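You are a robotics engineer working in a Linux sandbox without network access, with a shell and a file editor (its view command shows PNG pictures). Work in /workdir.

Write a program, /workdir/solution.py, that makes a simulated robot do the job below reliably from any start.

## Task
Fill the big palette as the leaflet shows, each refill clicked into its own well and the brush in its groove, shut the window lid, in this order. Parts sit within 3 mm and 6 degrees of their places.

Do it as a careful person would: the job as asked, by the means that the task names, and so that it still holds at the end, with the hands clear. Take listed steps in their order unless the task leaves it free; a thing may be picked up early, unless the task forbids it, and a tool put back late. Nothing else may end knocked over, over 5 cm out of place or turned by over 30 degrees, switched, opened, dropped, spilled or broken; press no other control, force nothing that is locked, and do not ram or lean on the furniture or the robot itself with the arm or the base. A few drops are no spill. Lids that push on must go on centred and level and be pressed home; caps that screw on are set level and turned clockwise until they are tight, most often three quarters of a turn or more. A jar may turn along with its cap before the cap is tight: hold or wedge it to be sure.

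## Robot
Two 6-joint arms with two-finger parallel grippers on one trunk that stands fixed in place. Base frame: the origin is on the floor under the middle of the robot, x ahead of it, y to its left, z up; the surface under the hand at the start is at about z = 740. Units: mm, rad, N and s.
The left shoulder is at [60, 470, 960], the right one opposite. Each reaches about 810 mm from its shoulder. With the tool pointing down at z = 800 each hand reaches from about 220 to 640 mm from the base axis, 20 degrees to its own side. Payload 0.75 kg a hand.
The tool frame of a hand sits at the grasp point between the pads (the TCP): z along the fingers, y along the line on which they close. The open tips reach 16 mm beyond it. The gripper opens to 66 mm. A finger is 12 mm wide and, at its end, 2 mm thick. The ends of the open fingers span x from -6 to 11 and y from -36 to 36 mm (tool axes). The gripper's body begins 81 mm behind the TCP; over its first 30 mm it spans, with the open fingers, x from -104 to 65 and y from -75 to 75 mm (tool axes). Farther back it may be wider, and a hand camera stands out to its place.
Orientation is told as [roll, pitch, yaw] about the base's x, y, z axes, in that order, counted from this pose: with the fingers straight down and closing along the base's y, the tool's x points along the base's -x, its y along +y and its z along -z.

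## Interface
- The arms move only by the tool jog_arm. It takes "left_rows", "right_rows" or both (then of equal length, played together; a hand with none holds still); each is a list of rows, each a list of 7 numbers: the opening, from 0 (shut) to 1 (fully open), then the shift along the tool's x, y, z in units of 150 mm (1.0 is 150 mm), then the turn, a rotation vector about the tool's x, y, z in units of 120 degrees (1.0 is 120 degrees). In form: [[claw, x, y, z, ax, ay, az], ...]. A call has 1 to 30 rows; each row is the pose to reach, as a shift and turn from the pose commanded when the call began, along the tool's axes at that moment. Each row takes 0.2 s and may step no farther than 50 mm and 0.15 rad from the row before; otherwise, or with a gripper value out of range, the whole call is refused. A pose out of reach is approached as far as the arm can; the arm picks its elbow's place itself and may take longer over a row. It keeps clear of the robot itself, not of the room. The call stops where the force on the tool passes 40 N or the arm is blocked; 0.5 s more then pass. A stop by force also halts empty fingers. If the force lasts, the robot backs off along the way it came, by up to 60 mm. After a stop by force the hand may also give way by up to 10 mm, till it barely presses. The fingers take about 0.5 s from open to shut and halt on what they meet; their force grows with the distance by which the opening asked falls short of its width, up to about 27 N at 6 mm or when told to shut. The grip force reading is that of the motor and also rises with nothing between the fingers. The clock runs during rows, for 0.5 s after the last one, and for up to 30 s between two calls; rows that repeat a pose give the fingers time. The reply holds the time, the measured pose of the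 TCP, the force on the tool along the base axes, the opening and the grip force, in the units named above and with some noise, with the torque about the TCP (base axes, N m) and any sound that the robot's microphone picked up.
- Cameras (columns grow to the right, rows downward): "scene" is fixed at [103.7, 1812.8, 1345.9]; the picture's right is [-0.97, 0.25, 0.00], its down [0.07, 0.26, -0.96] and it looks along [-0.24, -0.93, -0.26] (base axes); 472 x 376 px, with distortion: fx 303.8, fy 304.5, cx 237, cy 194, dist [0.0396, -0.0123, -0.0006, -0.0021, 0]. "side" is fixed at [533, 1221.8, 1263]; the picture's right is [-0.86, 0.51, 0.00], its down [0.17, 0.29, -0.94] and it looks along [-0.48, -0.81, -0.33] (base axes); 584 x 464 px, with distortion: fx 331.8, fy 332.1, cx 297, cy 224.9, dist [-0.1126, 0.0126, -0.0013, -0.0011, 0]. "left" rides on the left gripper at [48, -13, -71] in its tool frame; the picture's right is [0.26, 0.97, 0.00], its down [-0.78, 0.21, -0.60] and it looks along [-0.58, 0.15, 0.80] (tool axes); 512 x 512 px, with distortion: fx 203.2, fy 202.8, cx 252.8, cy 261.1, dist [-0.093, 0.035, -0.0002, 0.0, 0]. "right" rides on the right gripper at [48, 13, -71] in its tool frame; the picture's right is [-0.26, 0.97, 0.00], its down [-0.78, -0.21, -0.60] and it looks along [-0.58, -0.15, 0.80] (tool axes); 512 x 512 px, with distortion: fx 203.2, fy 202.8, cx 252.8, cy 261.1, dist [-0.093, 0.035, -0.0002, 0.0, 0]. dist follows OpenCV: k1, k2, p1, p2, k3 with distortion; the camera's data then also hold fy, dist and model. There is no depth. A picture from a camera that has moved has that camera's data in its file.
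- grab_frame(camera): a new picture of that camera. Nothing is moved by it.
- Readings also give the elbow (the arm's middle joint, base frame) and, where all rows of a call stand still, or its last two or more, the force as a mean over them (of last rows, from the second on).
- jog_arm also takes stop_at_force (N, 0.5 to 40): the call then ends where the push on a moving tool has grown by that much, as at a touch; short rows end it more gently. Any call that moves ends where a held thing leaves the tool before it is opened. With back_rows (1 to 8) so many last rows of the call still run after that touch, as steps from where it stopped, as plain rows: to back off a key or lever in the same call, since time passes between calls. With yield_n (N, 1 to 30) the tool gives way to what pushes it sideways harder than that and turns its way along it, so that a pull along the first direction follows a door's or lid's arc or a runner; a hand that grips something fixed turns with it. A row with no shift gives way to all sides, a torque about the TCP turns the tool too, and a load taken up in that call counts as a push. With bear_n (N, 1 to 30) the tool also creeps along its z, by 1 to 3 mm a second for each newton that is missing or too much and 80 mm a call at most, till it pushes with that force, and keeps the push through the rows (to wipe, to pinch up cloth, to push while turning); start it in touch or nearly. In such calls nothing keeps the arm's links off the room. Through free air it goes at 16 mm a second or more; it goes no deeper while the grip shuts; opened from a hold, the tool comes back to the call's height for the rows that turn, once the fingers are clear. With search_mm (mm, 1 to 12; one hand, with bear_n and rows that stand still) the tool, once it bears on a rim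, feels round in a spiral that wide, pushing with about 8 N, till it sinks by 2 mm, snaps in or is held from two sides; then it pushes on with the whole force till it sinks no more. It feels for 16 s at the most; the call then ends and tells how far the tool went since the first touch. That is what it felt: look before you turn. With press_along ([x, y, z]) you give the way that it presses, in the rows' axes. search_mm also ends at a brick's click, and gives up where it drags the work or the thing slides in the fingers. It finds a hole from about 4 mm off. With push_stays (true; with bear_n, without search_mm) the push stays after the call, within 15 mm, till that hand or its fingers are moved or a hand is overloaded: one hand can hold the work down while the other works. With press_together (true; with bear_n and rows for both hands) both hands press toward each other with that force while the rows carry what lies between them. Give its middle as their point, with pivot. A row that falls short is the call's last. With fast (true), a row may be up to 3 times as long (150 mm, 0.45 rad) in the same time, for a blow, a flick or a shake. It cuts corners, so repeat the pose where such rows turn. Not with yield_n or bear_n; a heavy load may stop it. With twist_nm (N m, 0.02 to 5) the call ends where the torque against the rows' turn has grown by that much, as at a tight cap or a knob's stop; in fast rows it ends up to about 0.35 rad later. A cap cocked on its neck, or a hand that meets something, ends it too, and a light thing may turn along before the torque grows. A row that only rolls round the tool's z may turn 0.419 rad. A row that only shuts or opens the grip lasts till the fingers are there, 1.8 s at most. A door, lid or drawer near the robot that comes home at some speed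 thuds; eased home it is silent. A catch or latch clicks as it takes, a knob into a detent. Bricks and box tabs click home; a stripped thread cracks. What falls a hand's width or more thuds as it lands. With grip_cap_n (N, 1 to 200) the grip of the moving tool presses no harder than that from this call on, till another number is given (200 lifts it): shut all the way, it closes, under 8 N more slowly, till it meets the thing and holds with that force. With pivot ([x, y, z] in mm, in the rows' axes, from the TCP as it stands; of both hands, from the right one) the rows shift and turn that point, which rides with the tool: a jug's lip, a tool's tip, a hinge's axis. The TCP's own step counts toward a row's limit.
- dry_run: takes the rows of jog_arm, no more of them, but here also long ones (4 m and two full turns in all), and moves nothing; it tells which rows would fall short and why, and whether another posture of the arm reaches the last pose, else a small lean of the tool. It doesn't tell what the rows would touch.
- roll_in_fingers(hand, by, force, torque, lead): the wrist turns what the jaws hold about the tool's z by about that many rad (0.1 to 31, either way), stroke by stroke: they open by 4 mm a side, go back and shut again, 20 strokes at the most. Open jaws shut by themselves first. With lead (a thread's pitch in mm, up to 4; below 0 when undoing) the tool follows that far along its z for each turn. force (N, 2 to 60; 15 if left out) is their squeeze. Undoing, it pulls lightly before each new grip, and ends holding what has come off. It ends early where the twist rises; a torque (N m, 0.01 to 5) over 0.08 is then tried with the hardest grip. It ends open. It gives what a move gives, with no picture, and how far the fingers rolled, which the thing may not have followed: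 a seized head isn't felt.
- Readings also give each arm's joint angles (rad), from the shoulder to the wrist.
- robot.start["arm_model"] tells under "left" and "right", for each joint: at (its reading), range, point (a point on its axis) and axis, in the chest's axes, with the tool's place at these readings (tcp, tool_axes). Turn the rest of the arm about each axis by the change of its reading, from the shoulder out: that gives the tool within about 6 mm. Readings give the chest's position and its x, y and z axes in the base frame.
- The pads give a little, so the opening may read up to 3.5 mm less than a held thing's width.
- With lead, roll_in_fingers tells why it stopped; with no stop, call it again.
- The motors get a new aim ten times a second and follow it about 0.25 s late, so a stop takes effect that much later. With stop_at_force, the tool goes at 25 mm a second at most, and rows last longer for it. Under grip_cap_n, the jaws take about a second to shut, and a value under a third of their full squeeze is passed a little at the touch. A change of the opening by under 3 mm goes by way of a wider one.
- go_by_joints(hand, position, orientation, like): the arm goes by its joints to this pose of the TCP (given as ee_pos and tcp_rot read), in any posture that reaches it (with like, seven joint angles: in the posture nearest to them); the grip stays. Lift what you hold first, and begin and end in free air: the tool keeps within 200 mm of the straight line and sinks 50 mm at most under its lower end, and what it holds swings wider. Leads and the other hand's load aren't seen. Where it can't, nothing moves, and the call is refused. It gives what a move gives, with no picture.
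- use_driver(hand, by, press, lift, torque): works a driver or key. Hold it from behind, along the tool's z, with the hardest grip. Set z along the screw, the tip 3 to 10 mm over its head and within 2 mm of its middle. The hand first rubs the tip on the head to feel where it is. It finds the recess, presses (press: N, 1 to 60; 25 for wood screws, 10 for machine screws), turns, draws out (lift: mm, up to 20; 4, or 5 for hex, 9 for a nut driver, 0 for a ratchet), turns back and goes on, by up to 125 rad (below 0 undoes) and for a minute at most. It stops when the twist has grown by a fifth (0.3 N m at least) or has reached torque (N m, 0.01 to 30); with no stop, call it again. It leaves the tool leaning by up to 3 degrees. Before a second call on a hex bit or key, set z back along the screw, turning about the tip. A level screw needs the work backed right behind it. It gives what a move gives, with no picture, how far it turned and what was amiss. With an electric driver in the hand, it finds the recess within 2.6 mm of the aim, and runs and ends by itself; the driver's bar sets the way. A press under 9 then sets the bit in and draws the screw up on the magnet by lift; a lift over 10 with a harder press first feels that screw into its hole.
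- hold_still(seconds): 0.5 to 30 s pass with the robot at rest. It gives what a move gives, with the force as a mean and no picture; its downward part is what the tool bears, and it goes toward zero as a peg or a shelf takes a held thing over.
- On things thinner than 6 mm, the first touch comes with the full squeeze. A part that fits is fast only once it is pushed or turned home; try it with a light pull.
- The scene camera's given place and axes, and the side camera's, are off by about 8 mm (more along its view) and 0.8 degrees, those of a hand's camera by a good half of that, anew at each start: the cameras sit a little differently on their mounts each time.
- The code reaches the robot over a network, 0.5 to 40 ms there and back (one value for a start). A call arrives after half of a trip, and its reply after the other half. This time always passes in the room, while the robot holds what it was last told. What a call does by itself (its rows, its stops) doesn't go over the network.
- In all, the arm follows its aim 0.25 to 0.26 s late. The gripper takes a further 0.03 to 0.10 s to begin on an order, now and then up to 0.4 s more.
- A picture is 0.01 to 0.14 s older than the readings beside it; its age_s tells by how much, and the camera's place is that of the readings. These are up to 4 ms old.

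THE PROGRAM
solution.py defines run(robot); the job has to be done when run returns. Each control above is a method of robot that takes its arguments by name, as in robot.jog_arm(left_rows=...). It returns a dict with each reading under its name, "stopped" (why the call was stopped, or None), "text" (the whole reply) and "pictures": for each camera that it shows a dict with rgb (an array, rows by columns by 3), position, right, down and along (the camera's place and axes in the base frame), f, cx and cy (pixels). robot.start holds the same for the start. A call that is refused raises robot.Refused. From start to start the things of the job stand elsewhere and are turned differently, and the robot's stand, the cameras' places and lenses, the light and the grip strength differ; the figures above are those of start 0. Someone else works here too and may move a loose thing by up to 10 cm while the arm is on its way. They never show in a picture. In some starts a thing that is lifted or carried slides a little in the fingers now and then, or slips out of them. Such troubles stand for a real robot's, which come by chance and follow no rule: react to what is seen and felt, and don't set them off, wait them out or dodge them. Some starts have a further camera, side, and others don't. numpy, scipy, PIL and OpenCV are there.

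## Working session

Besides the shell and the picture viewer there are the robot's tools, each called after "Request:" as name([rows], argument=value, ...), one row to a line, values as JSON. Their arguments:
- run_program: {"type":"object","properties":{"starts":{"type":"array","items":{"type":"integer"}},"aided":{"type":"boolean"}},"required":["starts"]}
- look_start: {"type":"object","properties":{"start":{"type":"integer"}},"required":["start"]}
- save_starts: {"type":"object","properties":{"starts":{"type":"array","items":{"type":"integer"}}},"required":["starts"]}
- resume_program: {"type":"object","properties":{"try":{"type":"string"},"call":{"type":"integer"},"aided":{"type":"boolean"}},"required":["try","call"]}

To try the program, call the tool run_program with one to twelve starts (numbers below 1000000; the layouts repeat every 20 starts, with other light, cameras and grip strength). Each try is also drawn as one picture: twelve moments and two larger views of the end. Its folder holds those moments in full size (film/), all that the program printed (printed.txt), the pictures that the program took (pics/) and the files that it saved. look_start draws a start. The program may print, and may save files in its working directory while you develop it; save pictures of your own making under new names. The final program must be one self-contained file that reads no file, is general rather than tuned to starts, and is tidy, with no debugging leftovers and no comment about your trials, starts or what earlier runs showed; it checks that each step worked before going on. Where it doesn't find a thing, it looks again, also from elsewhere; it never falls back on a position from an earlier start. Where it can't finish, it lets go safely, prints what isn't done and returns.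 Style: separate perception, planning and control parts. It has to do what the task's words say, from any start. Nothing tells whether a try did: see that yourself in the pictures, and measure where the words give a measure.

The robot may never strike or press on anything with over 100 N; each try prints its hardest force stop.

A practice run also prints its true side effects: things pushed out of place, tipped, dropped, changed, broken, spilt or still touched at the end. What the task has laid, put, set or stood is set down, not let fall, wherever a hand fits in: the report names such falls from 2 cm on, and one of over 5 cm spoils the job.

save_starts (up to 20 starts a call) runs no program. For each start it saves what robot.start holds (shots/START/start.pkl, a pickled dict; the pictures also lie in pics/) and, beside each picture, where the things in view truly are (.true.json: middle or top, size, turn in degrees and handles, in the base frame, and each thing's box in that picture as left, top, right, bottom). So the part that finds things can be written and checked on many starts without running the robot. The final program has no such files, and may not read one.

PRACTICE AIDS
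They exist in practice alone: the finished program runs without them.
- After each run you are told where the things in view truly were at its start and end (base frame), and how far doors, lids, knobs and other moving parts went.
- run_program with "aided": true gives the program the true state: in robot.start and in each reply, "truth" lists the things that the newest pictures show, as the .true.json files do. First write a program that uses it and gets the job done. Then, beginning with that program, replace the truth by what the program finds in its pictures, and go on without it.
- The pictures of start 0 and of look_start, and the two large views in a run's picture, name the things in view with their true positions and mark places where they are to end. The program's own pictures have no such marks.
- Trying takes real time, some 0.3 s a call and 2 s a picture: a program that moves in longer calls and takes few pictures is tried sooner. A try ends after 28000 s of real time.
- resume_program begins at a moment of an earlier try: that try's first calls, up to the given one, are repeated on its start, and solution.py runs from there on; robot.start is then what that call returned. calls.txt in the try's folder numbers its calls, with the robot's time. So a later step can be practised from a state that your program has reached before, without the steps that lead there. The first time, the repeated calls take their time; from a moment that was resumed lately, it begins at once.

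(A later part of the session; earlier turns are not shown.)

```bash
cd /workdir; cat src/60_plan.py src/70_arm.py
```

```text
# ======================================================================================
# Planning: where to look from, and which hand takes a part in which way.
# ======================================================================================

EASY_REACH, LONGEST_REACH, NEAREST_TO_TRUNK = 490.0, 585.0, 240.0
LONGEST_ROLL = 2.85
GRIP_DEPTH = {OBLONG: 4.0, ROUND: 4.0, BRUSH: 8.0}
BRUSH_BALANCE = -8.0
TIP_HALF_WIDTH = 4.5
ROOM_TO_GRIP, ROOM_TO_RELEASE = 14.0, 6.0
TILTS, LARGEST_TILT_TO_SEAT = np.arange(-30, 41, 5) * DEG, 21 * DEG
ROOM_TO_SINK, ROOM_TO_PRESS = 0.07, 0.11
RELAY_COST = 1.5
LID_GRIP_RADIUS, FORK_LEAN = 95.0, 35 * DEG


def wrist_of(hand):
    return carry(hand, (0, 0, -TIPS_TO_WRIST))


def viewpoint(shoulder, target, height):
    """A hand from which the target shows between the fingers. It leans where the arm is short."""
    hand = hand_pose((max(target[0] + 33 - 0.12 * height, NEAREST_TO_TRUNK + 20), target[1], height), 0)
    aim = np.array([*hand[:2, 3], 0.0])
    while np.linalg.norm(wrist_of(hand) - shoulder) > EASY_REACH + 40:
        toward = (shoulder - wrist_of(hand)) * (wrist_of(hand)[0] > NEAREST_TO_TRUNK + 25, 1, 0)
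        toward /= np.linalg.norm(toward)
        if tilt_of(hand @ pose(axes=TOOL_AT_REST)) < 25 * DEG:
            hand = pose(aim, turn(np.cross(UP, toward) * DEG)) @ pose(-aim) @ hand
        else:
            hand = pose(10 * toward) @ hand
    return hand


def parking(shoulder):
    return hand_pose((shoulder[0] + 320, shoulder[1], 270), 0)


def grip_on(shape, yaw, tilt):
    """The hand's pose in a part's frame. The lower corners of the fingertips set the depth."""
    contact = 5.0 * math.sin(tilt)
    depth = GRIP_DEPTH[shape] - (TIP_HALF_WIDTH - abs(contact)) * abs(math.sin(tilt))
    return hand_pose((BRUSH_BALANCE * (shape is BRUSH), 0, -depth), yaw, tilt) @ pose((-contact, 0, 0))


def grip_width(shape, grip):
    return 2 * (shape.half_x if abs(grip[0, 1]) > 0.7 else shape.half_y)


def strain(shoulder, hand):
    """How ill a pose suits the arm; infinite where it is out of reach."""
    wrist = wrist_of(hand)
    offset = wrist - shoulder
    reach = np.linalg.norm(offset)
    roll = abs(wrapped(math.atan2(offset[1], offset[0]) - math.atan2(-hand[0, 1], hand[1, 1])))
    if reach > LONGEST_REACH or roll > LONGEST_ROLL or wrist[0] < NEAREST_TO_TRUNK - 20:
        return math.inf
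    return (max(reach - EASY_REACH, 0) / 50) ** 2 + (max(roll - 2.4, 0) / 0.4) ** 2 + reach / 1000


def crowding(hand, width, obstacles):
    """The share of the open fingertips that would come down on something."""
    tips = carry(hand, [(x, side * (width / 2 + out), 0) for x in (-6, 0, 6) for side in (-1, 1)
                        for out in (1, 4, 7, 10)])
    blocked = np.zeros(len(tips), bool)
    for shape, place in obstacles:
        points = carry(inverse(place), tips)
        blocked |= (shape.distance(points) < 0) & (points[:, 2] < 1)
    return blocked.mean()


@dataclass
class Transfer:
    """How an arm takes a part (`grip`, in the part's frame), and how it turns it on its goal."""
    side: str
    grip: np.ndarray
    turned: np.ndarray
    cost: float


def is_in_reach(tracker, hand, room):
    """Tells if an arm reaches a pose and its shoulder can still go down by this angle."""
    joints = tracker.posture(hand)
    return joints is not None and joints[1] < tracker.model.limits[1, 1] - room


def ways_to_turn(shape, into_seat):
    """The hand's yaws to a part and to its goal, in degrees. At a well, the fingers need room."""
    if shape is ROUND:
        return list(product(range(0, 360, 30), (60, 90, 120, -60, -90, -120)))
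    if shape is BRUSH:
        return [(0, 0), (180, 180)]
    return list(product((90, -90), repeat=2)) + ([] if into_seat else list(product((0, 180), repeat=2)))


def best_transfer(trackers, shape, place, goal, obstacles, into_seat):
    """The easiest way to bring a part from a place to a goal, or None."""
    shoulders, options = {side: tracker.shoulder for side, tracker in trackers.items()}, []
    tilts = TILTS[TILTS < LARGEST_TILT_TO_SEAT] if into_seat else TILTS
    for (side, shoulder), tilt, (yaw, end) in product(shoulders.items(), tilts,
                                                      ways_to_turn(shape, into_seat)):
        grip, turned = grip_on(shape, yaw * DEG, tilt), level_pose(0, 0, 0, (end - yaw) * DEG)
        cost = strain(shoulder, place @ grip) + strain(shoulder, goal @ turned @ grip)
        if cost < math.inf:
            cost += ((tilt + 5 * DEG) / ((22 if into_seat else 35) * DEG)) ** 2
            cost += 0.3 * abs(wrapped(yaw_of(goal @ turned) - yaw_of(place)))
            cost += (shape is ROUND) * abs(math.cos(end * DEG))
            cost += 20 * crowding(place @ grip, grip_width(shape, grip), obstacles)
            options.append(Transfer(side, grip, turned, cost))
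    for option in sorted(options, key=lambda option: option.cost)[:20]:
        tracker = trackers[option.side]
        if (is_in_reach(tracker, place @ option.grip, ROOM_TO_SINK)
                and is_in_reach(tracker, goal @ option.turned @ option.grip, ROOM_TO_PRESS)):
            return option
    return None


def next_transfer(trackers, part, palette, parts):
    """A transfer, and the empty stand it leads to where the way has two legs; else None for it."""
    obstacles = [(PALETTE, palette)] + [(other.shape, other.place) for other in parts if other is not part]
    place, seat = levelled(part.place), palette @ part.seat
    direct = best_transfer(trackers, part.shape, place, seat, obstacles, True)
    best = (direct.cost if direct else math.inf), direct, None
    for other in parts:
        is_empty = all(np.linalg.norm((thing.place - other.stand)[:2, 3]) > 45 for thing in parts)
        if best[0] > 2 * RELAY_COST and other.shape is part.shape and is_empty and is_on_stand(other):
            legs = [best_transfer(trackers, part.shape, place, other.stand, obstacles, False),
                    best_transfer(trackers, part.shape, other.stand, seat, obstacles, True)]
            if all(legs) and (cost := legs[0].cost + legs[1].cost + RELAY_COST) < best[0]:
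                best = cost, legs[0], other.stand
    return best[1:]


def is_on_stand(part):
    return abs(part.stand[2, 3] - part.shape.height - SUPPORTS[0]) < 1


def aligned(hand, part, goal):
    """The hand's pose that puts the part it holds at a goal. A slight lean is left to right itself."""
    lean = np.cross(part.place[:3, 2], UP)
    lean *= max(1 - 2.5 * DEG / (np.linalg.norm(lean) + 1e-9), 0)
    swing = 0 if part.shape is ROUND else wrapped(yaw_of(goal) - yaw_of(part.place))
    return pose(goal[:3, 3], turn(UP * swing) @ turn(lean)) @ pose(-part.place[:3, 3]) @ hand


def pinch_on_lid(way, angle):
    """The hand, in the palette's frame, that pinches the lid's wall on the side `way` (+1 or -1).

    It leans back more slowly than the lid rises, so the wall pivots between the fingers."""
    along, outward = lid_axes(angle)
    pivot = HINGE + LID_GRIP_RADIUS * along + 2.0 * outward + (0, way * (LID.half_y - 1.2), 0)
    return hand_pose(pivot, 0, 22 * DEG + 0.38 * (math.pi - angle)) @ pose((0, 0, 2.5))


def fork_on_lid(way, angle, opening, depth=14.0):
    """The hand that comes from the side and has the lid's rim resting on its lower finger."""
    along, outward = lid_axes(angle)
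    fingers = np.array([0, -way * math.sin(FORK_LEAN), -math.cos(FORK_LEAN)])
    across = outward - (outward @ fingers) * fingers
    across /= np.linalg.norm(across)
    rim = HINGE + LID_GRIP_RADIUS * along - HINGE[2] * outward + (0, way * LID.half_y, 0)
    axes = np.c_[np.cross(-way * across, fingers), -way * across, fingers]
    return pose(rim + depth * fingers + opening / 2 * across, axes)


# ======================================================================================
# Control: one arm with its camera. Goals are poses of the hand in the bench's frame.
# ======================================================================================

class Trouble(Exception):
    """A step did not work."""


class Ears:
    """Keeps the sounds that the robot has heard."""

    def __init__(self):
        self.sounds = []

    def listen(self, reply):
        self.sounds += re.findall("[a-z]+", str(reply.get("heard", "")))

    @property
    def clicked_in(self):
        """How many refills have snapped in and have not popped out again."""
        return self.sounds.count("snap") - self.sounds.count("pop")

    def snapped_since(self, count):
        """Tells if, after so many sounds, a refill has snapped in and none has popped out since."""
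        return [sound for sound in self.sounds[count:] if sound in ("snap", "pop")][-1:] == ["snap"]


class Lag:
    """Learns how far from their aims the soft joints come to rest.

    A joint sags, and trails by its friction; both grow with the load on the shoulder."""

    def __init__(self):
        self.weights = np.ravel([(-1, 6, -2, -5, 1, 3), (0, 6, -2, 0, 2, 0),
                                 (3, 11.5, 7, 3, 2, 3), (0, 2.5, 0, 0, 0, 0)]) * 1e-3
        self.covariance = np.diag(np.ravel([(2, 5, 5, 8, 4, 6), (0.5, 2, 2, 1, 1, 1),
                                            (1, 2.5, 2, 1, 1, 1), (0.3, 1, 1, 0.3, 0.3, 0.3)]) * 1e-3) ** 2

    @staticmethod
    def features(load, headings):
        return np.hstack([np.eye(6), load * np.eye(6), -np.diag(headings), -load * np.diag(headings)])

    def expect(self, load, headings):
        return self.features(load, headings) @ self.weights

    def doubt(self, angle):
        self.covariance[:6, :6] += np.eye(6) * angle ** 2

    def learn(self, load, headings, travel, lag, slopes):
        features, to_joints = self.features(load, headings), np.linalg.inv(slopes)
        has_slid = travel * headings > 0.004
        noise = (np.diag(np.where(has_slid, 0.002, self.weights[12:18] + 0.002) ** 2)
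                 + to_joints @ spread(0.8, 0.15) @ to_joints.T)
        self.doubt(0.0007)
        gain = np.linalg.solve(features @ self.covariance @ features.T + noise,
                               features @ self.covariance).T
        self.weights = self.weights + gain @ (lag - features @ self.weights)
        self.covariance -= gain @ features @ self.covariance


class Arm:
    STIFFNESS = np.array([43.0, 265.0, 227.0, 10.0, 37.0, 10.4]) * 1e3
    ROW_MM, ROW_RAD, MOST_ROWS = 150.0, 120 * DEG, 30

    def __init__(self, robot, side, ears):
        self.robot, self.side, self.ears = robot, side, ears
        self.model = ArmModel(robot.start, side)
        self.tracker, self.lag = HandTracker(self.model), Lag()
        self.take(robot.start)
        self.aim, self.claw = self.joints, 1.0
        first = robot.start["pictures"][side]
        self.gain = np.full(3, 0.7 * 255 / np.percentile(first["rgb"], 80))
        self.mount = inverse(self.model.rest_tool @ TIPS_IN_TOOL) @ Picture(first, 1).camera_as_read
        self.is_calibrated = False

    def take(self, reply):
        """Take in the readings of a reply."""
        self.ears.listen(reply)
        self.opening = reply[f"{self.side}_grip_width"]
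        coarse = np.array(reply[f"{self.side}_joint angles"])[ArmModel.JOINTS]
        axes = Rotation.from_euler("xyz", reply[f"{self.side}_tcp_rot"]).as_matrix()
        tool = pose(reply[f"{self.side}_ee_pos"], axes @ TOOL_AT_REST)
        fine = solve_joints(self.model.forward, tool, coarse)
        self.joints = coarse if fine is None else fine

    @property
    def hand(self):
        return self.tracker.forward(self.joints)[0]

    def load(self, joints):
        return (-self.model.forward(joints, HandTracker.HAND_WEIGHT)[1][2, 1] - 450) / 100

    def view(self):
        reply = self.robot.grab_frame(camera=self.side)
        self.ears.listen(reply)
        return View(Picture(reply["pictures"][self.side], self.gain), self.mount, self.opening, self.hand)

    def play(self, aims, **options):
        """Send joint aims as rows; tell if all of them were run."""
        aims = [self.aim] + list(aims)
        tools = [self.model.forward(aim)[0] for aim in aims]
        rows = []
        for index in range(1, len(aims)):
            step = step_between(tools[index - 1], tools[index])
            count = math.ceil(max(np.linalg.norm(step[:3]) / 42, np.linalg.norm(step[3:]) / 0.135, 1))
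            rows += list(np.linspace(aims[index - 1], aims[index], count + 1)[1:])
        return all(self.send(rows[first:first + self.MOST_ROWS], options)
                   for first in range(0, len(rows), self.MOST_ROWS))

    def send(self, aims, options):
        back = inverse(self.model.forward(self.aim)[0])
        steps = [back @ self.model.forward(aim)[0] for aim in aims]
        rows = [[float(value) for value in (self.claw, *step[:3, 3] / self.ROW_MM,
                                            *turn_vector(step[:3, :3]) / self.ROW_RAD)]
                for step in steps]
        reply = self.robot.jog_arm(**{f"{self.side}_rows": rows}, **options)
        self.take(reply)
        self.aim = self.joints if reply["stopped"] else aims[-1]
        return not reply["stopped"]

    def path(self, goals, stride):
        """Joint angles along straight lines through the goals; the wrist rolls the way it can."""
        place, joints, path = self.hand, self.joints, []
        for goal in goals:
            last = self.tracker.posture(goal)
            if last is None:
                raise Trouble(f"the {self.side} arm does not reach there")
            roll = self.model.handedness * ((last - joints)[0] - (last - joints)[5])
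            step = step_between(place, nudged(goal, np.r_[0, 0, 0, -roll * UP]))
            count = math.ceil(max(np.linalg.norm(step[:3]) / stride,
                                  (np.linalg.norm(step[3:]) + abs(roll)) / 0.11, 1e-6))
            for share in np.arange(1, count + 1) / count:
                between = nudged(nudged(place, step * share), np.r_[0, 0, 0, share * roll * UP])
                guess = joints + (last - joints) / (count * (1 - share) + 1)
                solved = solve_joints(self.tracker.forward, between, guess)
                joints = guess if solved is None else solved
                path.append(joints)
            place = goal
        return path

    def follow(self, path, free=True, **options):
        """Run along joint angles, leading each joint by its lag."""
        first, headings, aims = self.joints, np.zeros(6), []
        for before, joints in zip([first] + path, path):
            headings = np.clip(headings + (joints - before) / 0.002, -1, 1)
            aims.append(joints - self.lag.expect(self.load(joints), headings))
        if not self.play(aims + aims[-1:], **options):
            return False
        load, slopes = self.load(self.joints), self.model.forward(self.joints)[1]
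        if np.linalg.norm(slopes[:3] @ (self.joints - path[-1])) > 16:
            self.aim = self.joints - self.lag.expect(load, headings)
            self.lag.doubt(0.01)
            return False
        if free:
            self.lag.learn(load, headings, self.joints - first, self.joints - self.aim, slopes)
        return True

    def move(self, *goals, stride=25.0, **options):
        if not self.follow(self.path(goals, stride), **options):
            raise Trouble(f"the {self.side} arm was held up on its way")

    def settle(self, goal, tolerance=(0.6, 0.6, 1.0), tries=8):
        """Correct the hand's place until it is that near the goal; tell if it got there."""
        scale = np.r_[tolerance, np.full(3, 1.2 * DEG)]
        for _ in range(tries):
            hand, slopes = self.tracker.forward(self.joints)
            miss, slopes = step_between(hand, goal) / scale, slopes / scale[:, None]
            if np.abs(miss).max() < 1:
                return True
            self.follow([self.joints + fewest_joints(slopes, miss)])
        return np.abs(step_between(self.hand, goal) / scale).max() < 1

    def push(self, goal, force):
        """Aim so that the hand, resting on something, bears down on it above the goal."""
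        goal = raised(goal, self.hand[2, 3] - goal[2, 3])
        joints = self.path([goal], 50.0)[-1]
        bend = self.tracker.forward(joints)[1][2] * -force / self.STIFFNESS
        headings = np.clip((joints - self.joints) / 0.002 + bend / 0.004, -1, 1)
        aim = joints + bend - self.lag.expect(self.load(joints), headings)
        return self.play([(self.aim + aim) / 2, aim])

    def grip(self, opening, **options):
        self.claw = float(np.clip(opening / FULL_OPENING, 0, 1))
        self.play([self.aim] * 2, **options)


def fewest_joints(slopes, miss, jitter=0.002):
    """The joint step with the least expected miss, given that each joint that moves jitters."""
    best = (np.inf, None)
    for mask in range(1, 64):
        used = (mask >> np.arange(6)) & 1 > 0
        step = np.zeros(6)
        step[used] = np.linalg.lstsq(slopes[:, used], miss, rcond=None)[0]
        cost = ((slopes @ step - miss) ** 2).sum() + 0.5 * ((slopes[:, used] * jitter) ** 2).sum()
        best = min(best, (cost, step), key=lambda option: option[0])
    return best[1]
```

```bash
cd /workdir; cat src/80_job.py src/90_run.py
```

```text
# ======================================================================================
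# Control: the job.
# ======================================================================================

class Workplace:
    """Moves the cameras about, and keeps track of the palette and the parts."""

    HOME_VIEWS = ((330, -90, 230), (400, -90, 260), (300, -200, 280), (330, 30, 280), (460, -150, 300))
    NEAR_SPOTS = ((10, -200), (120, -200), (50, -80), (10, 190), (120, 190))
    FAR_SPOTS = ((0, 0), (140, 20), (150, -130), (70, -260), (-40, -160), (70, 100), (70, 250),
                 (-50, 190), (180, 200), (20, -340), (160, -330), (20, 330), (160, 330))

    def __init__(self, robot):
        self.ears = Ears()
        self.arms = {side: Arm(robot, side, self.ears) for side in ("left", "right")}
        self.parked, self.palette, self.parts, self.drawings = set(), None, [], []
        self.safe_height = 30.0

    @property
    def seated(self):
        parts = [part for part in self.parts if part.is_seated]
        for part in parts:
            part.place = self.palette @ part.seat
        return parts

    def travel(self, arm, goal, height=0.0):
        """Go to a goal by way of a safe height."""
        height = max(height, self.safe_height)
        over = [raised(end, max(height - end[2, 3], 0)) for end in (arm.hand, goal)]
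        if np.linalg.norm((goal - arm.hand)[:2, 3]) < 8:
            over = []
        arm.move(*over, goal, stride=30.0)

    def park(self, arm):
        if arm.side not in self.parked:
            hand, goal = arm.hand, parking(arm.model.shoulder)
            hand = raised(hand, max(self.safe_height + 20 - hand[2, 3], 1))
            arm.move(hand, pose((hand[:3, 3] + goal[:3, 3]) / 2 + 40 * UP, goal[:3, :3]), goal, stride=40.0)
            self.parked.add(arm.side)

    def use(self, side):
        """An arm to work with, once the other is out of its way."""
        self.park(self.arms["left" if side == "right" else "right"])
        arm = self.arms[side]
        if side in self.parked:
            self.parked.remove(side)
            toward = np.array([0, -math.copysign(130, arm.model.shoulder[1]), -50])
            arm.move(pose(toward) @ arm.hand, stride=40.0)
        return arm

    def doubt_palette(self, mm, degrees):
        for arm in self.arms.values():
            arm.tracker.doubt_palette(mm, degrees)

    def sight_palette(self, arm):
        """Search the arm's picture for the palette; the first time, calibrate the arm by it."""
        view = arm.view()
        if not arm.is_calibrated:
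            mount = fit_mount(view.picture, arm.mount, FULL_OPENING)
            if mount.share < 0.92:
                return False
            view.mount = mount.place
        found = find_palette(view, self.seated)
        if found is None:
            return False
        rough, prior, fit = found
        self.drawings += find_drawings(view.picture)
        if arm.is_calibrated or self.palette is None:
            self.palette = rough
            self.doubt_palette(15.0 * arm.is_calibrated, 6.0 * arm.is_calibrated)
        shift = self.palette @ inverse(rough)
        arm.tracker.expect(arm.joints, self.palette)
        self.palette = arm.tracker.learn(arm.joints, self.palette, prior.carried(shift), fit.carried(shift))
        if not arm.is_calibrated:
            view.hand, arm.mount, arm.is_calibrated = arm.hand, view.mount, True
            arm.gain = arm.gain * BOARD_GREY / board_colour(view, self.palette)
        return True

    def seek_palette(self, side):
        arm = self.use(side)
        arm.claw = 1.0
        last_seen = [] if self.palette is None else [(*self.palette[:2, 3], 200)]
        for x, y, height in last_seen + list(self.HOME_VIEWS):
            self.travel(arm, viewpoint(arm.tracker.shoulder, (x, y), height), 100.0)
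            if self.sight_palette(arm):
                return
        raise Trouble("the palette is not to be seen")

    def track(self, arm, view, held):
        """Track the hand and the palette by a view; tell if the palette shows where it should."""
        prior = arm.tracker.expect(arm.joints, self.palette)
        fit = fit_hand(view, self.palette, prior, self.seated, held)
        if fit.share < 0.52 or fit.found < 25:
            return False
        self.palette = arm.tracker.learn(arm.joints, self.palette, prior, fit)
        view.hand = arm.hand
        return True

    def look(self, arm, held=(), needs_palette=False):
        view = arm.view()
        if not self.track(arm, view, held) and needs_palette:
            self.doubt_palette(6.0, 3.0)
            if not self.track(arm, view, held):
                raise Trouble("the palette is not where it was")
        return view

    def nearer_side(self, target):
        return min(self.arms, key=lambda side: abs(self.arms[side].model.shoulder[1] - target[1]))

    def look_over(self, target, height=140.0, **options):
        """A view from above of a point on the bench, with the nearer arm."""
        arm = self.use(self.nearer_side(target))
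        arm.claw = 1.0
        self.travel(arm, viewpoint(arm.tracker.shoulder, target, max(height, self.safe_height + 20)), 90.0)
        return self.look(arm, **options)

    def look_over_palette(self):
        """A view of the whole palette, which is sought anew if it has been moved."""
        try:
            return self.look_over(self.palette[:3, 3], 110.0, needs_palette=True)
        except Trouble:
            self.seek_palette(self.nearer_side(self.palette[:3, 3]))
            return self.look_over(self.palette[:3, 3], 110.0, needs_palette=True)

    def note_parts(self, view, may_be_new=False):
        """Take in the loose parts that a view shows; return those that were seen."""
        sightings = {}
        for found in find_refills(view) + find_brush(view):
            found.place = on_support(view, found)
            part = known_as(found, self.parts)
            if part is None and may_be_new:
                self.parts.append(found)
            elif part is not None and not part.is_seated:
                sightings.setdefault(part, []).append(found.place)
        for part, places in sightings.items():
            part.place = min(places, key=lambda place: np.linalg.norm((place - part.place)[:3, 3]))
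        return list(sightings)

    def survey(self):
        """Find the palette and the parts, and read the leaflet; put the parts in their order."""
        for side in [side for side, arm in self.arms.items() if not self.sight_palette(arm)]:
            self.seek_palette(side)
        for spot in self.NEAR_SPOTS + self.FAR_SPOTS:
            view = self.look_over(carry(self.palette, (*spot, 0)))
            self.note_parts(view, may_be_new=True)
            self.drawings += find_drawings(view.picture)
            brushes = [part for part in self.parts if part.shape is BRUSH]
            refills = [part for part in self.parts if part.shape is not BRUSH]
            reading = brushes and len(refills) >= len(WELLS) and read_leaflet(self.drawings, refills)
            if reading:
                refills, brush_yaw = reading
                for part, (shape, middle) in zip(refills, WELLS):
                    part.seat = pose(middle + UP * (shape.height - WELL_DEPTH))
                brushes[0].seat = level_pose(*GROOVE_MIDDLE[:2], BRUSH.height - GROOVE.height, brush_yaw)
                self.parts = refills + brushes
                for part in self.parts:
                    part.stand = levelled(part.place)
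                return
        raise Trouble("the parts and the leaflet were not all found")

    def seek_part(self, part):
        """Look for a part in ever wider circles round where it last was."""
        last = part.place[:3, 3]
        seen = self.note_parts(self.look_over_palette())
        if part in seen and np.linalg.norm(part.place[:3, 3] - last) < 20:
            return
        around = [last + (x, y, 0) for x, y in ((0, 0), (-70, 0), (60, 0), (0, 80), (0, -80))]
        spots = [carry(self.palette, (*spot, 0)) for spot in self.NEAR_SPOTS + self.FAR_SPOTS]
        for target in around + sorted(spots, key=lambda spot: np.linalg.norm(spot - last)):
            if part in self.note_parts(self.look_over(target, 110.0)):
                return
        raise Trouble(f"the {part.shape.name} is not to be found")


class Handling:
    """One arm takes one part and sets it down elsewhere. `held` is the part's pose in the hand."""

    HOVER, CARRY_CLEARANCE, GRIP_FORCE = 24.0, 14.0, 12.0

    def __init__(self, workplace, part, transfer):
        self.work, self.part, self.grip = workplace, part, transfer.grip
        self.arm, self.width = workplace.use(transfer.side), grip_width(part.shape, transfer.grip)
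        self.held = self.origin = None

    def measure(self, view, covariance):
        """Refine the part's pose by a view from close by."""
        part, fit = self.part, fit_part(view, self.part, covariance)
        if fit.found < 15 or fit.share < 0.6 or not has_its_colours(view, replace(part, place=fit.place)):
            raise Trouble(f"the {part.shape.name} is not where it should be")
        part.place = fit.place

    def holds(self):
        return abs(self.arm.opening + 1.0 - self.width) < 3.5

    def check_grip(self):
        if not self.holds():
            raise Trouble(f"the {self.part.shape.name} is not between the fingers")

    def over(self, place):
        """The pose above a place at which the part clears all else."""
        return raised(place, max(self.CARRY_CLEARANCE + self.part.shape.height - place[2, 3], 12))

    def take(self):
        arm, part = self.arm, self.part
        arm.claw = (self.width + ROOM_TO_GRIP) / FULL_OPENING
        for _ in range(3):
            hover = raised(levelled(part.place) @ self.grip, self.HOVER)
            self.work.travel(arm, hover)
            view = self.work.look(arm)
            self.measure(view, rough_spread(view, part.place, part.shape) + spread((2, 2, 0), 0))
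            part.place = levelled(part.place)
            goal = part.place @ self.grip
            if np.linalg.norm((goal - hover)[:2, 3]) < 8:
                break
        arm.move(raised(goal, 9))
        arm.move(goal, stride=5.0)
        arm.settle(goal, (1.2, 1.2, 0.8), tries=6)
        arm.grip(0, grip_cap_n=self.GRIP_FORCE)
        self.origin, self.held = part.place, inverse(arm.hand) @ part.place
        self.held[1, 3] = 0

    def bring(self, place, into_seat):
        """Carry the part over a place in the palette's frame; return the hand's pose for laying it."""
        work, arm, part, goal = self.work, self.arm, self.part, self.work.palette @ place
        for stop, stride in ((self.over(part.place), 8.0), (self.over(goal), 20.0), (raised(goal, 11), 8.0)):
            self.check_grip()
            try:
                arm.move(stop @ inverse(self.held), stride=stride)
            finally:
                part.place = arm.hand @ self.held
        self.check_grip()
        view = work.look(arm, [part], needs_palette=into_seat)
        part.place = arm.hand @ self.held
        self.measure(view, slide_spread(arm.hand, part.shape))
        self.held = inverse(arm.hand) @ part.place
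        return aligned(arm.hand, part, work.palette @ place)

    def lay(self, goal, into_seat):
        """Lower the part and let go of it. At its seat, nudge it home with light pushes."""
        arm, aim, clicked_in = self.arm, goal, self.work.ears.clicked_in
        for tries_left in (2, 1, 0):
            arm.settle(raised(aim, 5.0), (0.7, 0.7, 1.2), tries=6)
            arm.move(raised(aim, 1.5), free=False)
            arm.push(goal, 2)
            miss = step_between(goal, arm.hand)[:3]
            is_off = np.abs(miss[:2]).max() > 1.4 and (miss[2] > 1.2 or self.part.shape is BRUSH)
            if self.work.ears.clicked_in > clicked_in or not (into_seat and is_off and tries_left):
                break
            aim = pose(-0.6 * miss * (1, 1, 0)) @ aim
            arm.move(raised(arm.hand, 5.0), free=False)
        for force in (2, 3, 4) * into_seat:
            miss = step_between(goal, arm.hand)[:3]
            if self.work.ears.clicked_in > clicked_in or (np.abs(miss[:2]).max() < 0.7 and miss[2] < 2.2):
                break
            arm.push(goal, force)
        arm.push(arm.hand, 1)
        self.let_go()

    def let_go(self):
        hand = self.arm.hand
        self.arm.grip(self.width + ROOM_TO_RELEASE)
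        self.arm.move(raised(hand, self.HOVER), free=False, stride=8.0)
        self.work.doubt_palette(1.5, 0.7)

    def put_back(self):
        """After a trouble, set the part down where it was taken, if it is still held."""
        arm, to_hand = self.arm, inverse(self.held)
        if not self.holds():
            return self.let_go()
        arm.move(self.over(arm.hand @ self.held) @ to_hand, self.over(self.origin) @ to_hand, stride=20.0)
        arm.move(raised(self.origin, 9) @ to_hand)
        self.part.place = self.origin
        return self.lay(self.origin @ to_hand, False)

    def move_to(self, place, into_seat):
        """Take the part, lay it at a place in the palette's frame, and see where it lies."""
        self.take()
        try:
            goal = self.bring(place, into_seat)
            self.lay(goal, into_seat)
        except Trouble:
            self.put_back()
            raise
        self.part.place = self.work.palette @ place
        view = self.work.look(self.arm, [self.part], needs_palette=into_seat)
        self.part.place = self.work.palette @ place
        self.measure(view, spread((2.5, 2.5, 0.8), (3, 3, 0.01 if self.part.shape is ROUND else 2)))
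        return goal


class Filler:
    """Puts the parts into the palette."""

    TRIES = 7

    def __init__(self, workplace):
        self.work, self.ears = workplace, workplace.ears

    def press(self, arm, part, hand, forces=(7, 11, 15, 20)):
        """Press on a refill with the shut fingertips, till it clicks."""
        tilt, clicked_in = math.asin(-hand[2, 0]), self.ears.clicked_in
        goal = pose((self.work.palette @ part.seat)[:3, 3], hand[:3, :3])
        goal = goal @ pose((-TIP_HALF_WIDTH * np.clip(tilt / (5 * DEG), -1, 1), 0, 0))
        arm.grip(0)
        self.work.travel(arm, raised(goal, 6))
        arm.settle(raised(goal, 6), (1.5, 1.5, 2.0), tries=3)
        arm.move(raised(goal, 1.5), free=False)
        for force in forces:
            arm.push(goal, force)
            if self.ears.clicked_in > clicked_in:
                break
        arm.push(arm.hand, 1)
        arm.move(raised(goal, Handling.HOVER), free=False, stride=10.0)
        self.work.doubt_palette(1.0, 0.5)

    def advance(self, part):
        """Bring a part into its seat, or to a stand that is on its way."""
        work, name = self.work, part.shape.name
        trackers = {side: arm.tracker for side, arm in work.arms.items()}
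        transfer, stand = next_transfer(trackers, part, work.palette, work.parts)
        if transfer is None:
            raise Trouble(f"the {name} lies out of reach")
        handling, heard = Handling(work, part, transfer), len(self.ears.sounds)
        if stand is not None:
            handling.move_to(inverse(work.palette) @ stand @ transfer.turned, False)
            return
        hand = handling.move_to(part.seat @ transfer.turned, True)
        if not is_in_seat(part, work.palette, slack=3.0 * self.ears.snapped_since(heard)):
            raise Trouble(f"the {name} does not lie in its place")
        if part.shape is not BRUSH and not self.ears.snapped_since(heard):
            self.press(handling.arm, part, hand)
            if not self.ears.snapped_since(heard):
                raise Trouble(f"the {name} did not click")
        part.is_seated = True

    def seat(self, part):
        is_lost = False
        for _ in range(self.TRIES):
            try:
                if is_lost:
                    self.work.seek_part(part)
                self.advance(part)
                is_lost = False
            except Trouble as trouble:
                print(f"Looking again: {trouble}.")
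                is_lost = True
            if part.is_seated:
                return
        raise Trouble(f"one {part.shape.name} would not go into its place")

    def press_loose_refills(self):
        """If a refill was heard to pop out, press on all of them till it is back in."""
        work = self.work
        refills = [part for part in work.seated if part.shape is not BRUSH]
        for part in reversed(refills):
            if self.ears.clicked_in < len(refills):
                arm = work.use(work.nearer_side(part.place[:3, 3]))
                hand = viewpoint(arm.tracker.shoulder, part.place[:3, 3], 30.0)
                work.travel(arm, hand)
                work.look(arm)
                self.press(arm, part, hand, (7, 12))

    def fill(self):
        """Seat the refills and then the brush, until a look shows all of them in place."""
        work = self.work
        for parts in (work.parts[:-1], work.parts):
            for rounds_left in (2, 1, 0):
                for part in parts:
                    if not part.is_seated:
                        self.seat(part)
                view = work.look_over_palette()
                for part in work.seated:
                    part.is_seated = lies_in_seat(view, part, work.palette)
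                if all(part.is_seated for part in parts):
                    break
                if not rounds_left:
                    raise Trouble("not all parts stay in their places")
            self.press_loose_refills()


class LidCloser:
    """Shuts the lid: raises it by its side wall till it stands, then lowers it on a finger."""

    UPRIGHT, TRIES = 84 * DEG, 5

    def __init__(self, workplace):
        self.work, self.arm, self.way = workplace, None, 1.0

    def move(self, *hands, **options):
        self.arm.move(*(self.work.palette @ hand for hand in hands), **options)

    def stand_up(self):
        work, arm, pinch = self.work, self.arm, pinch_on_lid(self.way, math.pi)
        arm.claw = 24 / FULL_OPENING
        self.move(hand_pose((75, self.way * 90, 45), 0, 10 * DEG))
        work.look(arm, needs_palette=True)
        self.move(raised(pinch, 22))
        self.move(raised(pinch, 10))
        self.move(pinch, stride=5.0)
        arm.settle(work.palette @ pinch, (2.0, 1.0, 1.0), tries=5)
        arm.grip(0, grip_cap_n=8.0)
        work.safe_height = 2 * LID.half_x + 25
        try:
            for angles in np.array_split(np.linspace(math.pi, self.UPRIGHT, 25)[1:], 2):
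                if not 1.2 < arm.opening < 6:
                    raise Trouble("the lid is not between the fingers")
                self.move(*(pinch_on_lid(self.way, angle) for angle in angles), free=False)
        finally:
            arm.grip(20)
            arm.move(arm.hand @ pose((0, 0, -35)), free=False, stride=10.0)
            work.doubt_palette(4.0, 2.0)
        self.move(nudged(self.beside, step_between(self.beside, inverse(work.palette) @ arm.hand) / 2
                         + (-15, 40 * self.way, 10, 0, 0, 0)))

    @property
    def beside(self):
        """The hand's pose next to the standing lid."""
        return fork_on_lid(self.way, self.UPRIGHT + 15 * DEG, 0, -40) @ pose((0, self.way * 15, 0))

    def lower(self):
        work, arm, way = self.work, self.arm, self.way
        arm.claw = 1.0
        self.move(self.beside)
        work.look(arm, needs_palette=True)
        self.move(fork_on_lid(way, self.UPRIGHT, 12, -10), fork_on_lid(way, self.UPRIGHT, 12), stride=8.0)
        arm.grip(0, grip_cap_n=3.0)
        if arm.opening < 5:
            arm.grip(FULL_OPENING)
            self.move(self.beside)
            raise Trouble("the lid does not stand")
        for opening, first, last in ((26, 78, 60), (40, 55, 30), (54, 26, 9)):
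            arm.claw = opening / FULL_OPENING
            self.move(*(fork_on_lid(way, angle * DEG, opening) for angle in np.linspace(first, last, 7)),
                      free=False)
        low = fork_on_lid(way, 9 * DEG, 54)
        self.move(*(pose((0, way * out, -min(out / 2, 4))) @ low for out in range(2, 18, 2)), free=False)
        self.move(pose((0, way * 20, 35)) @ low, free=False, stride=8.0)
        work.doubt_palette(2.0, 1.0)

    def press(self):
        """Press on the lid's front wall; tell if that is as low as a shut lid's."""
        work, arm = self.work, self.arm
        top = hand_pose((3 - PALETTE.half_x, self.way * 20, LID.height), 0)
        arm.claw = 0.0
        self.move(raised(top, 35))
        self.move(raised(top, 10))
        arm.settle(work.palette @ raised(top, 7), (1.5, 2.0, 2.0), tries=3)
        self.move(raised(top, 1), free=False, stride=4.0)
        for force in (4, 8, 12):
            arm.push(work.palette @ top, force)
        height = arm.hand[2, 3]
        arm.push(arm.hand, 1)
        self.move(raised(top, 40), free=False, stride=10.0)
        return abs(height - LID.height) < 2.5

    def advance(self, heard):
        """Look at the lid and take the step that is due; tell if it is shut and latched."""
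        work = self.work
        view = work.look_over_palette()
        self.arm = work.use(work.nearer_side(work.palette[:3, 3]))
        self.way = math.copysign(1, carry(inverse(work.palette), self.arm.tracker.shoulder)[1])
        signs = ("click" in work.ears.sounds[heard:], shows_lid_at(view, work.palette, 0.0))
        if all(signs) or (any(signs) and self.press()):
            return True
        if any(signs):
            raise Trouble("the lid does not lie flat")
        if shows_lid_at(view, work.palette, math.pi):
            self.stand_up()
        else:
            work.travel(self.arm, work.palette @ self.beside)
        self.lower()
        return False

    def shut(self):
        heard = len(self.work.ears.sounds)
        for _ in range(self.TRIES):
            try:
                if self.advance(heard):
                    return
            except Trouble as trouble:
                print(f"Looking again: {trouble}.")
        raise Trouble("the lid would not shut")


def withdraw(work, refused):
    """Open the hands and take them away from the work."""
    for arm in work.arms.values():
        try:
            if arm.claw == 0:
                arm.grip(arm.opening + ROOM_TO_RELEASE)
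            work.park(arm)
        except (Trouble, refused) as trouble:
            print(f"The {arm.side} hand did not get clear: {trouble}.")


def run(robot):
    work = Workplace(robot)
    try:
        work.survey()
        Filler(work).fill()
        LidCloser(work).shut()
        print("Done: the refills and the brush are in place, and the lid is shut.")
    except (Trouble, robot.Refused) as trouble:
        missing = len(WELLS) + 1 - len(work.seated)
        print(f"Not done: {trouble}. Parts not in place: {missing}. The lid is not shut.")
    withdraw(work, robot.Refused)
```

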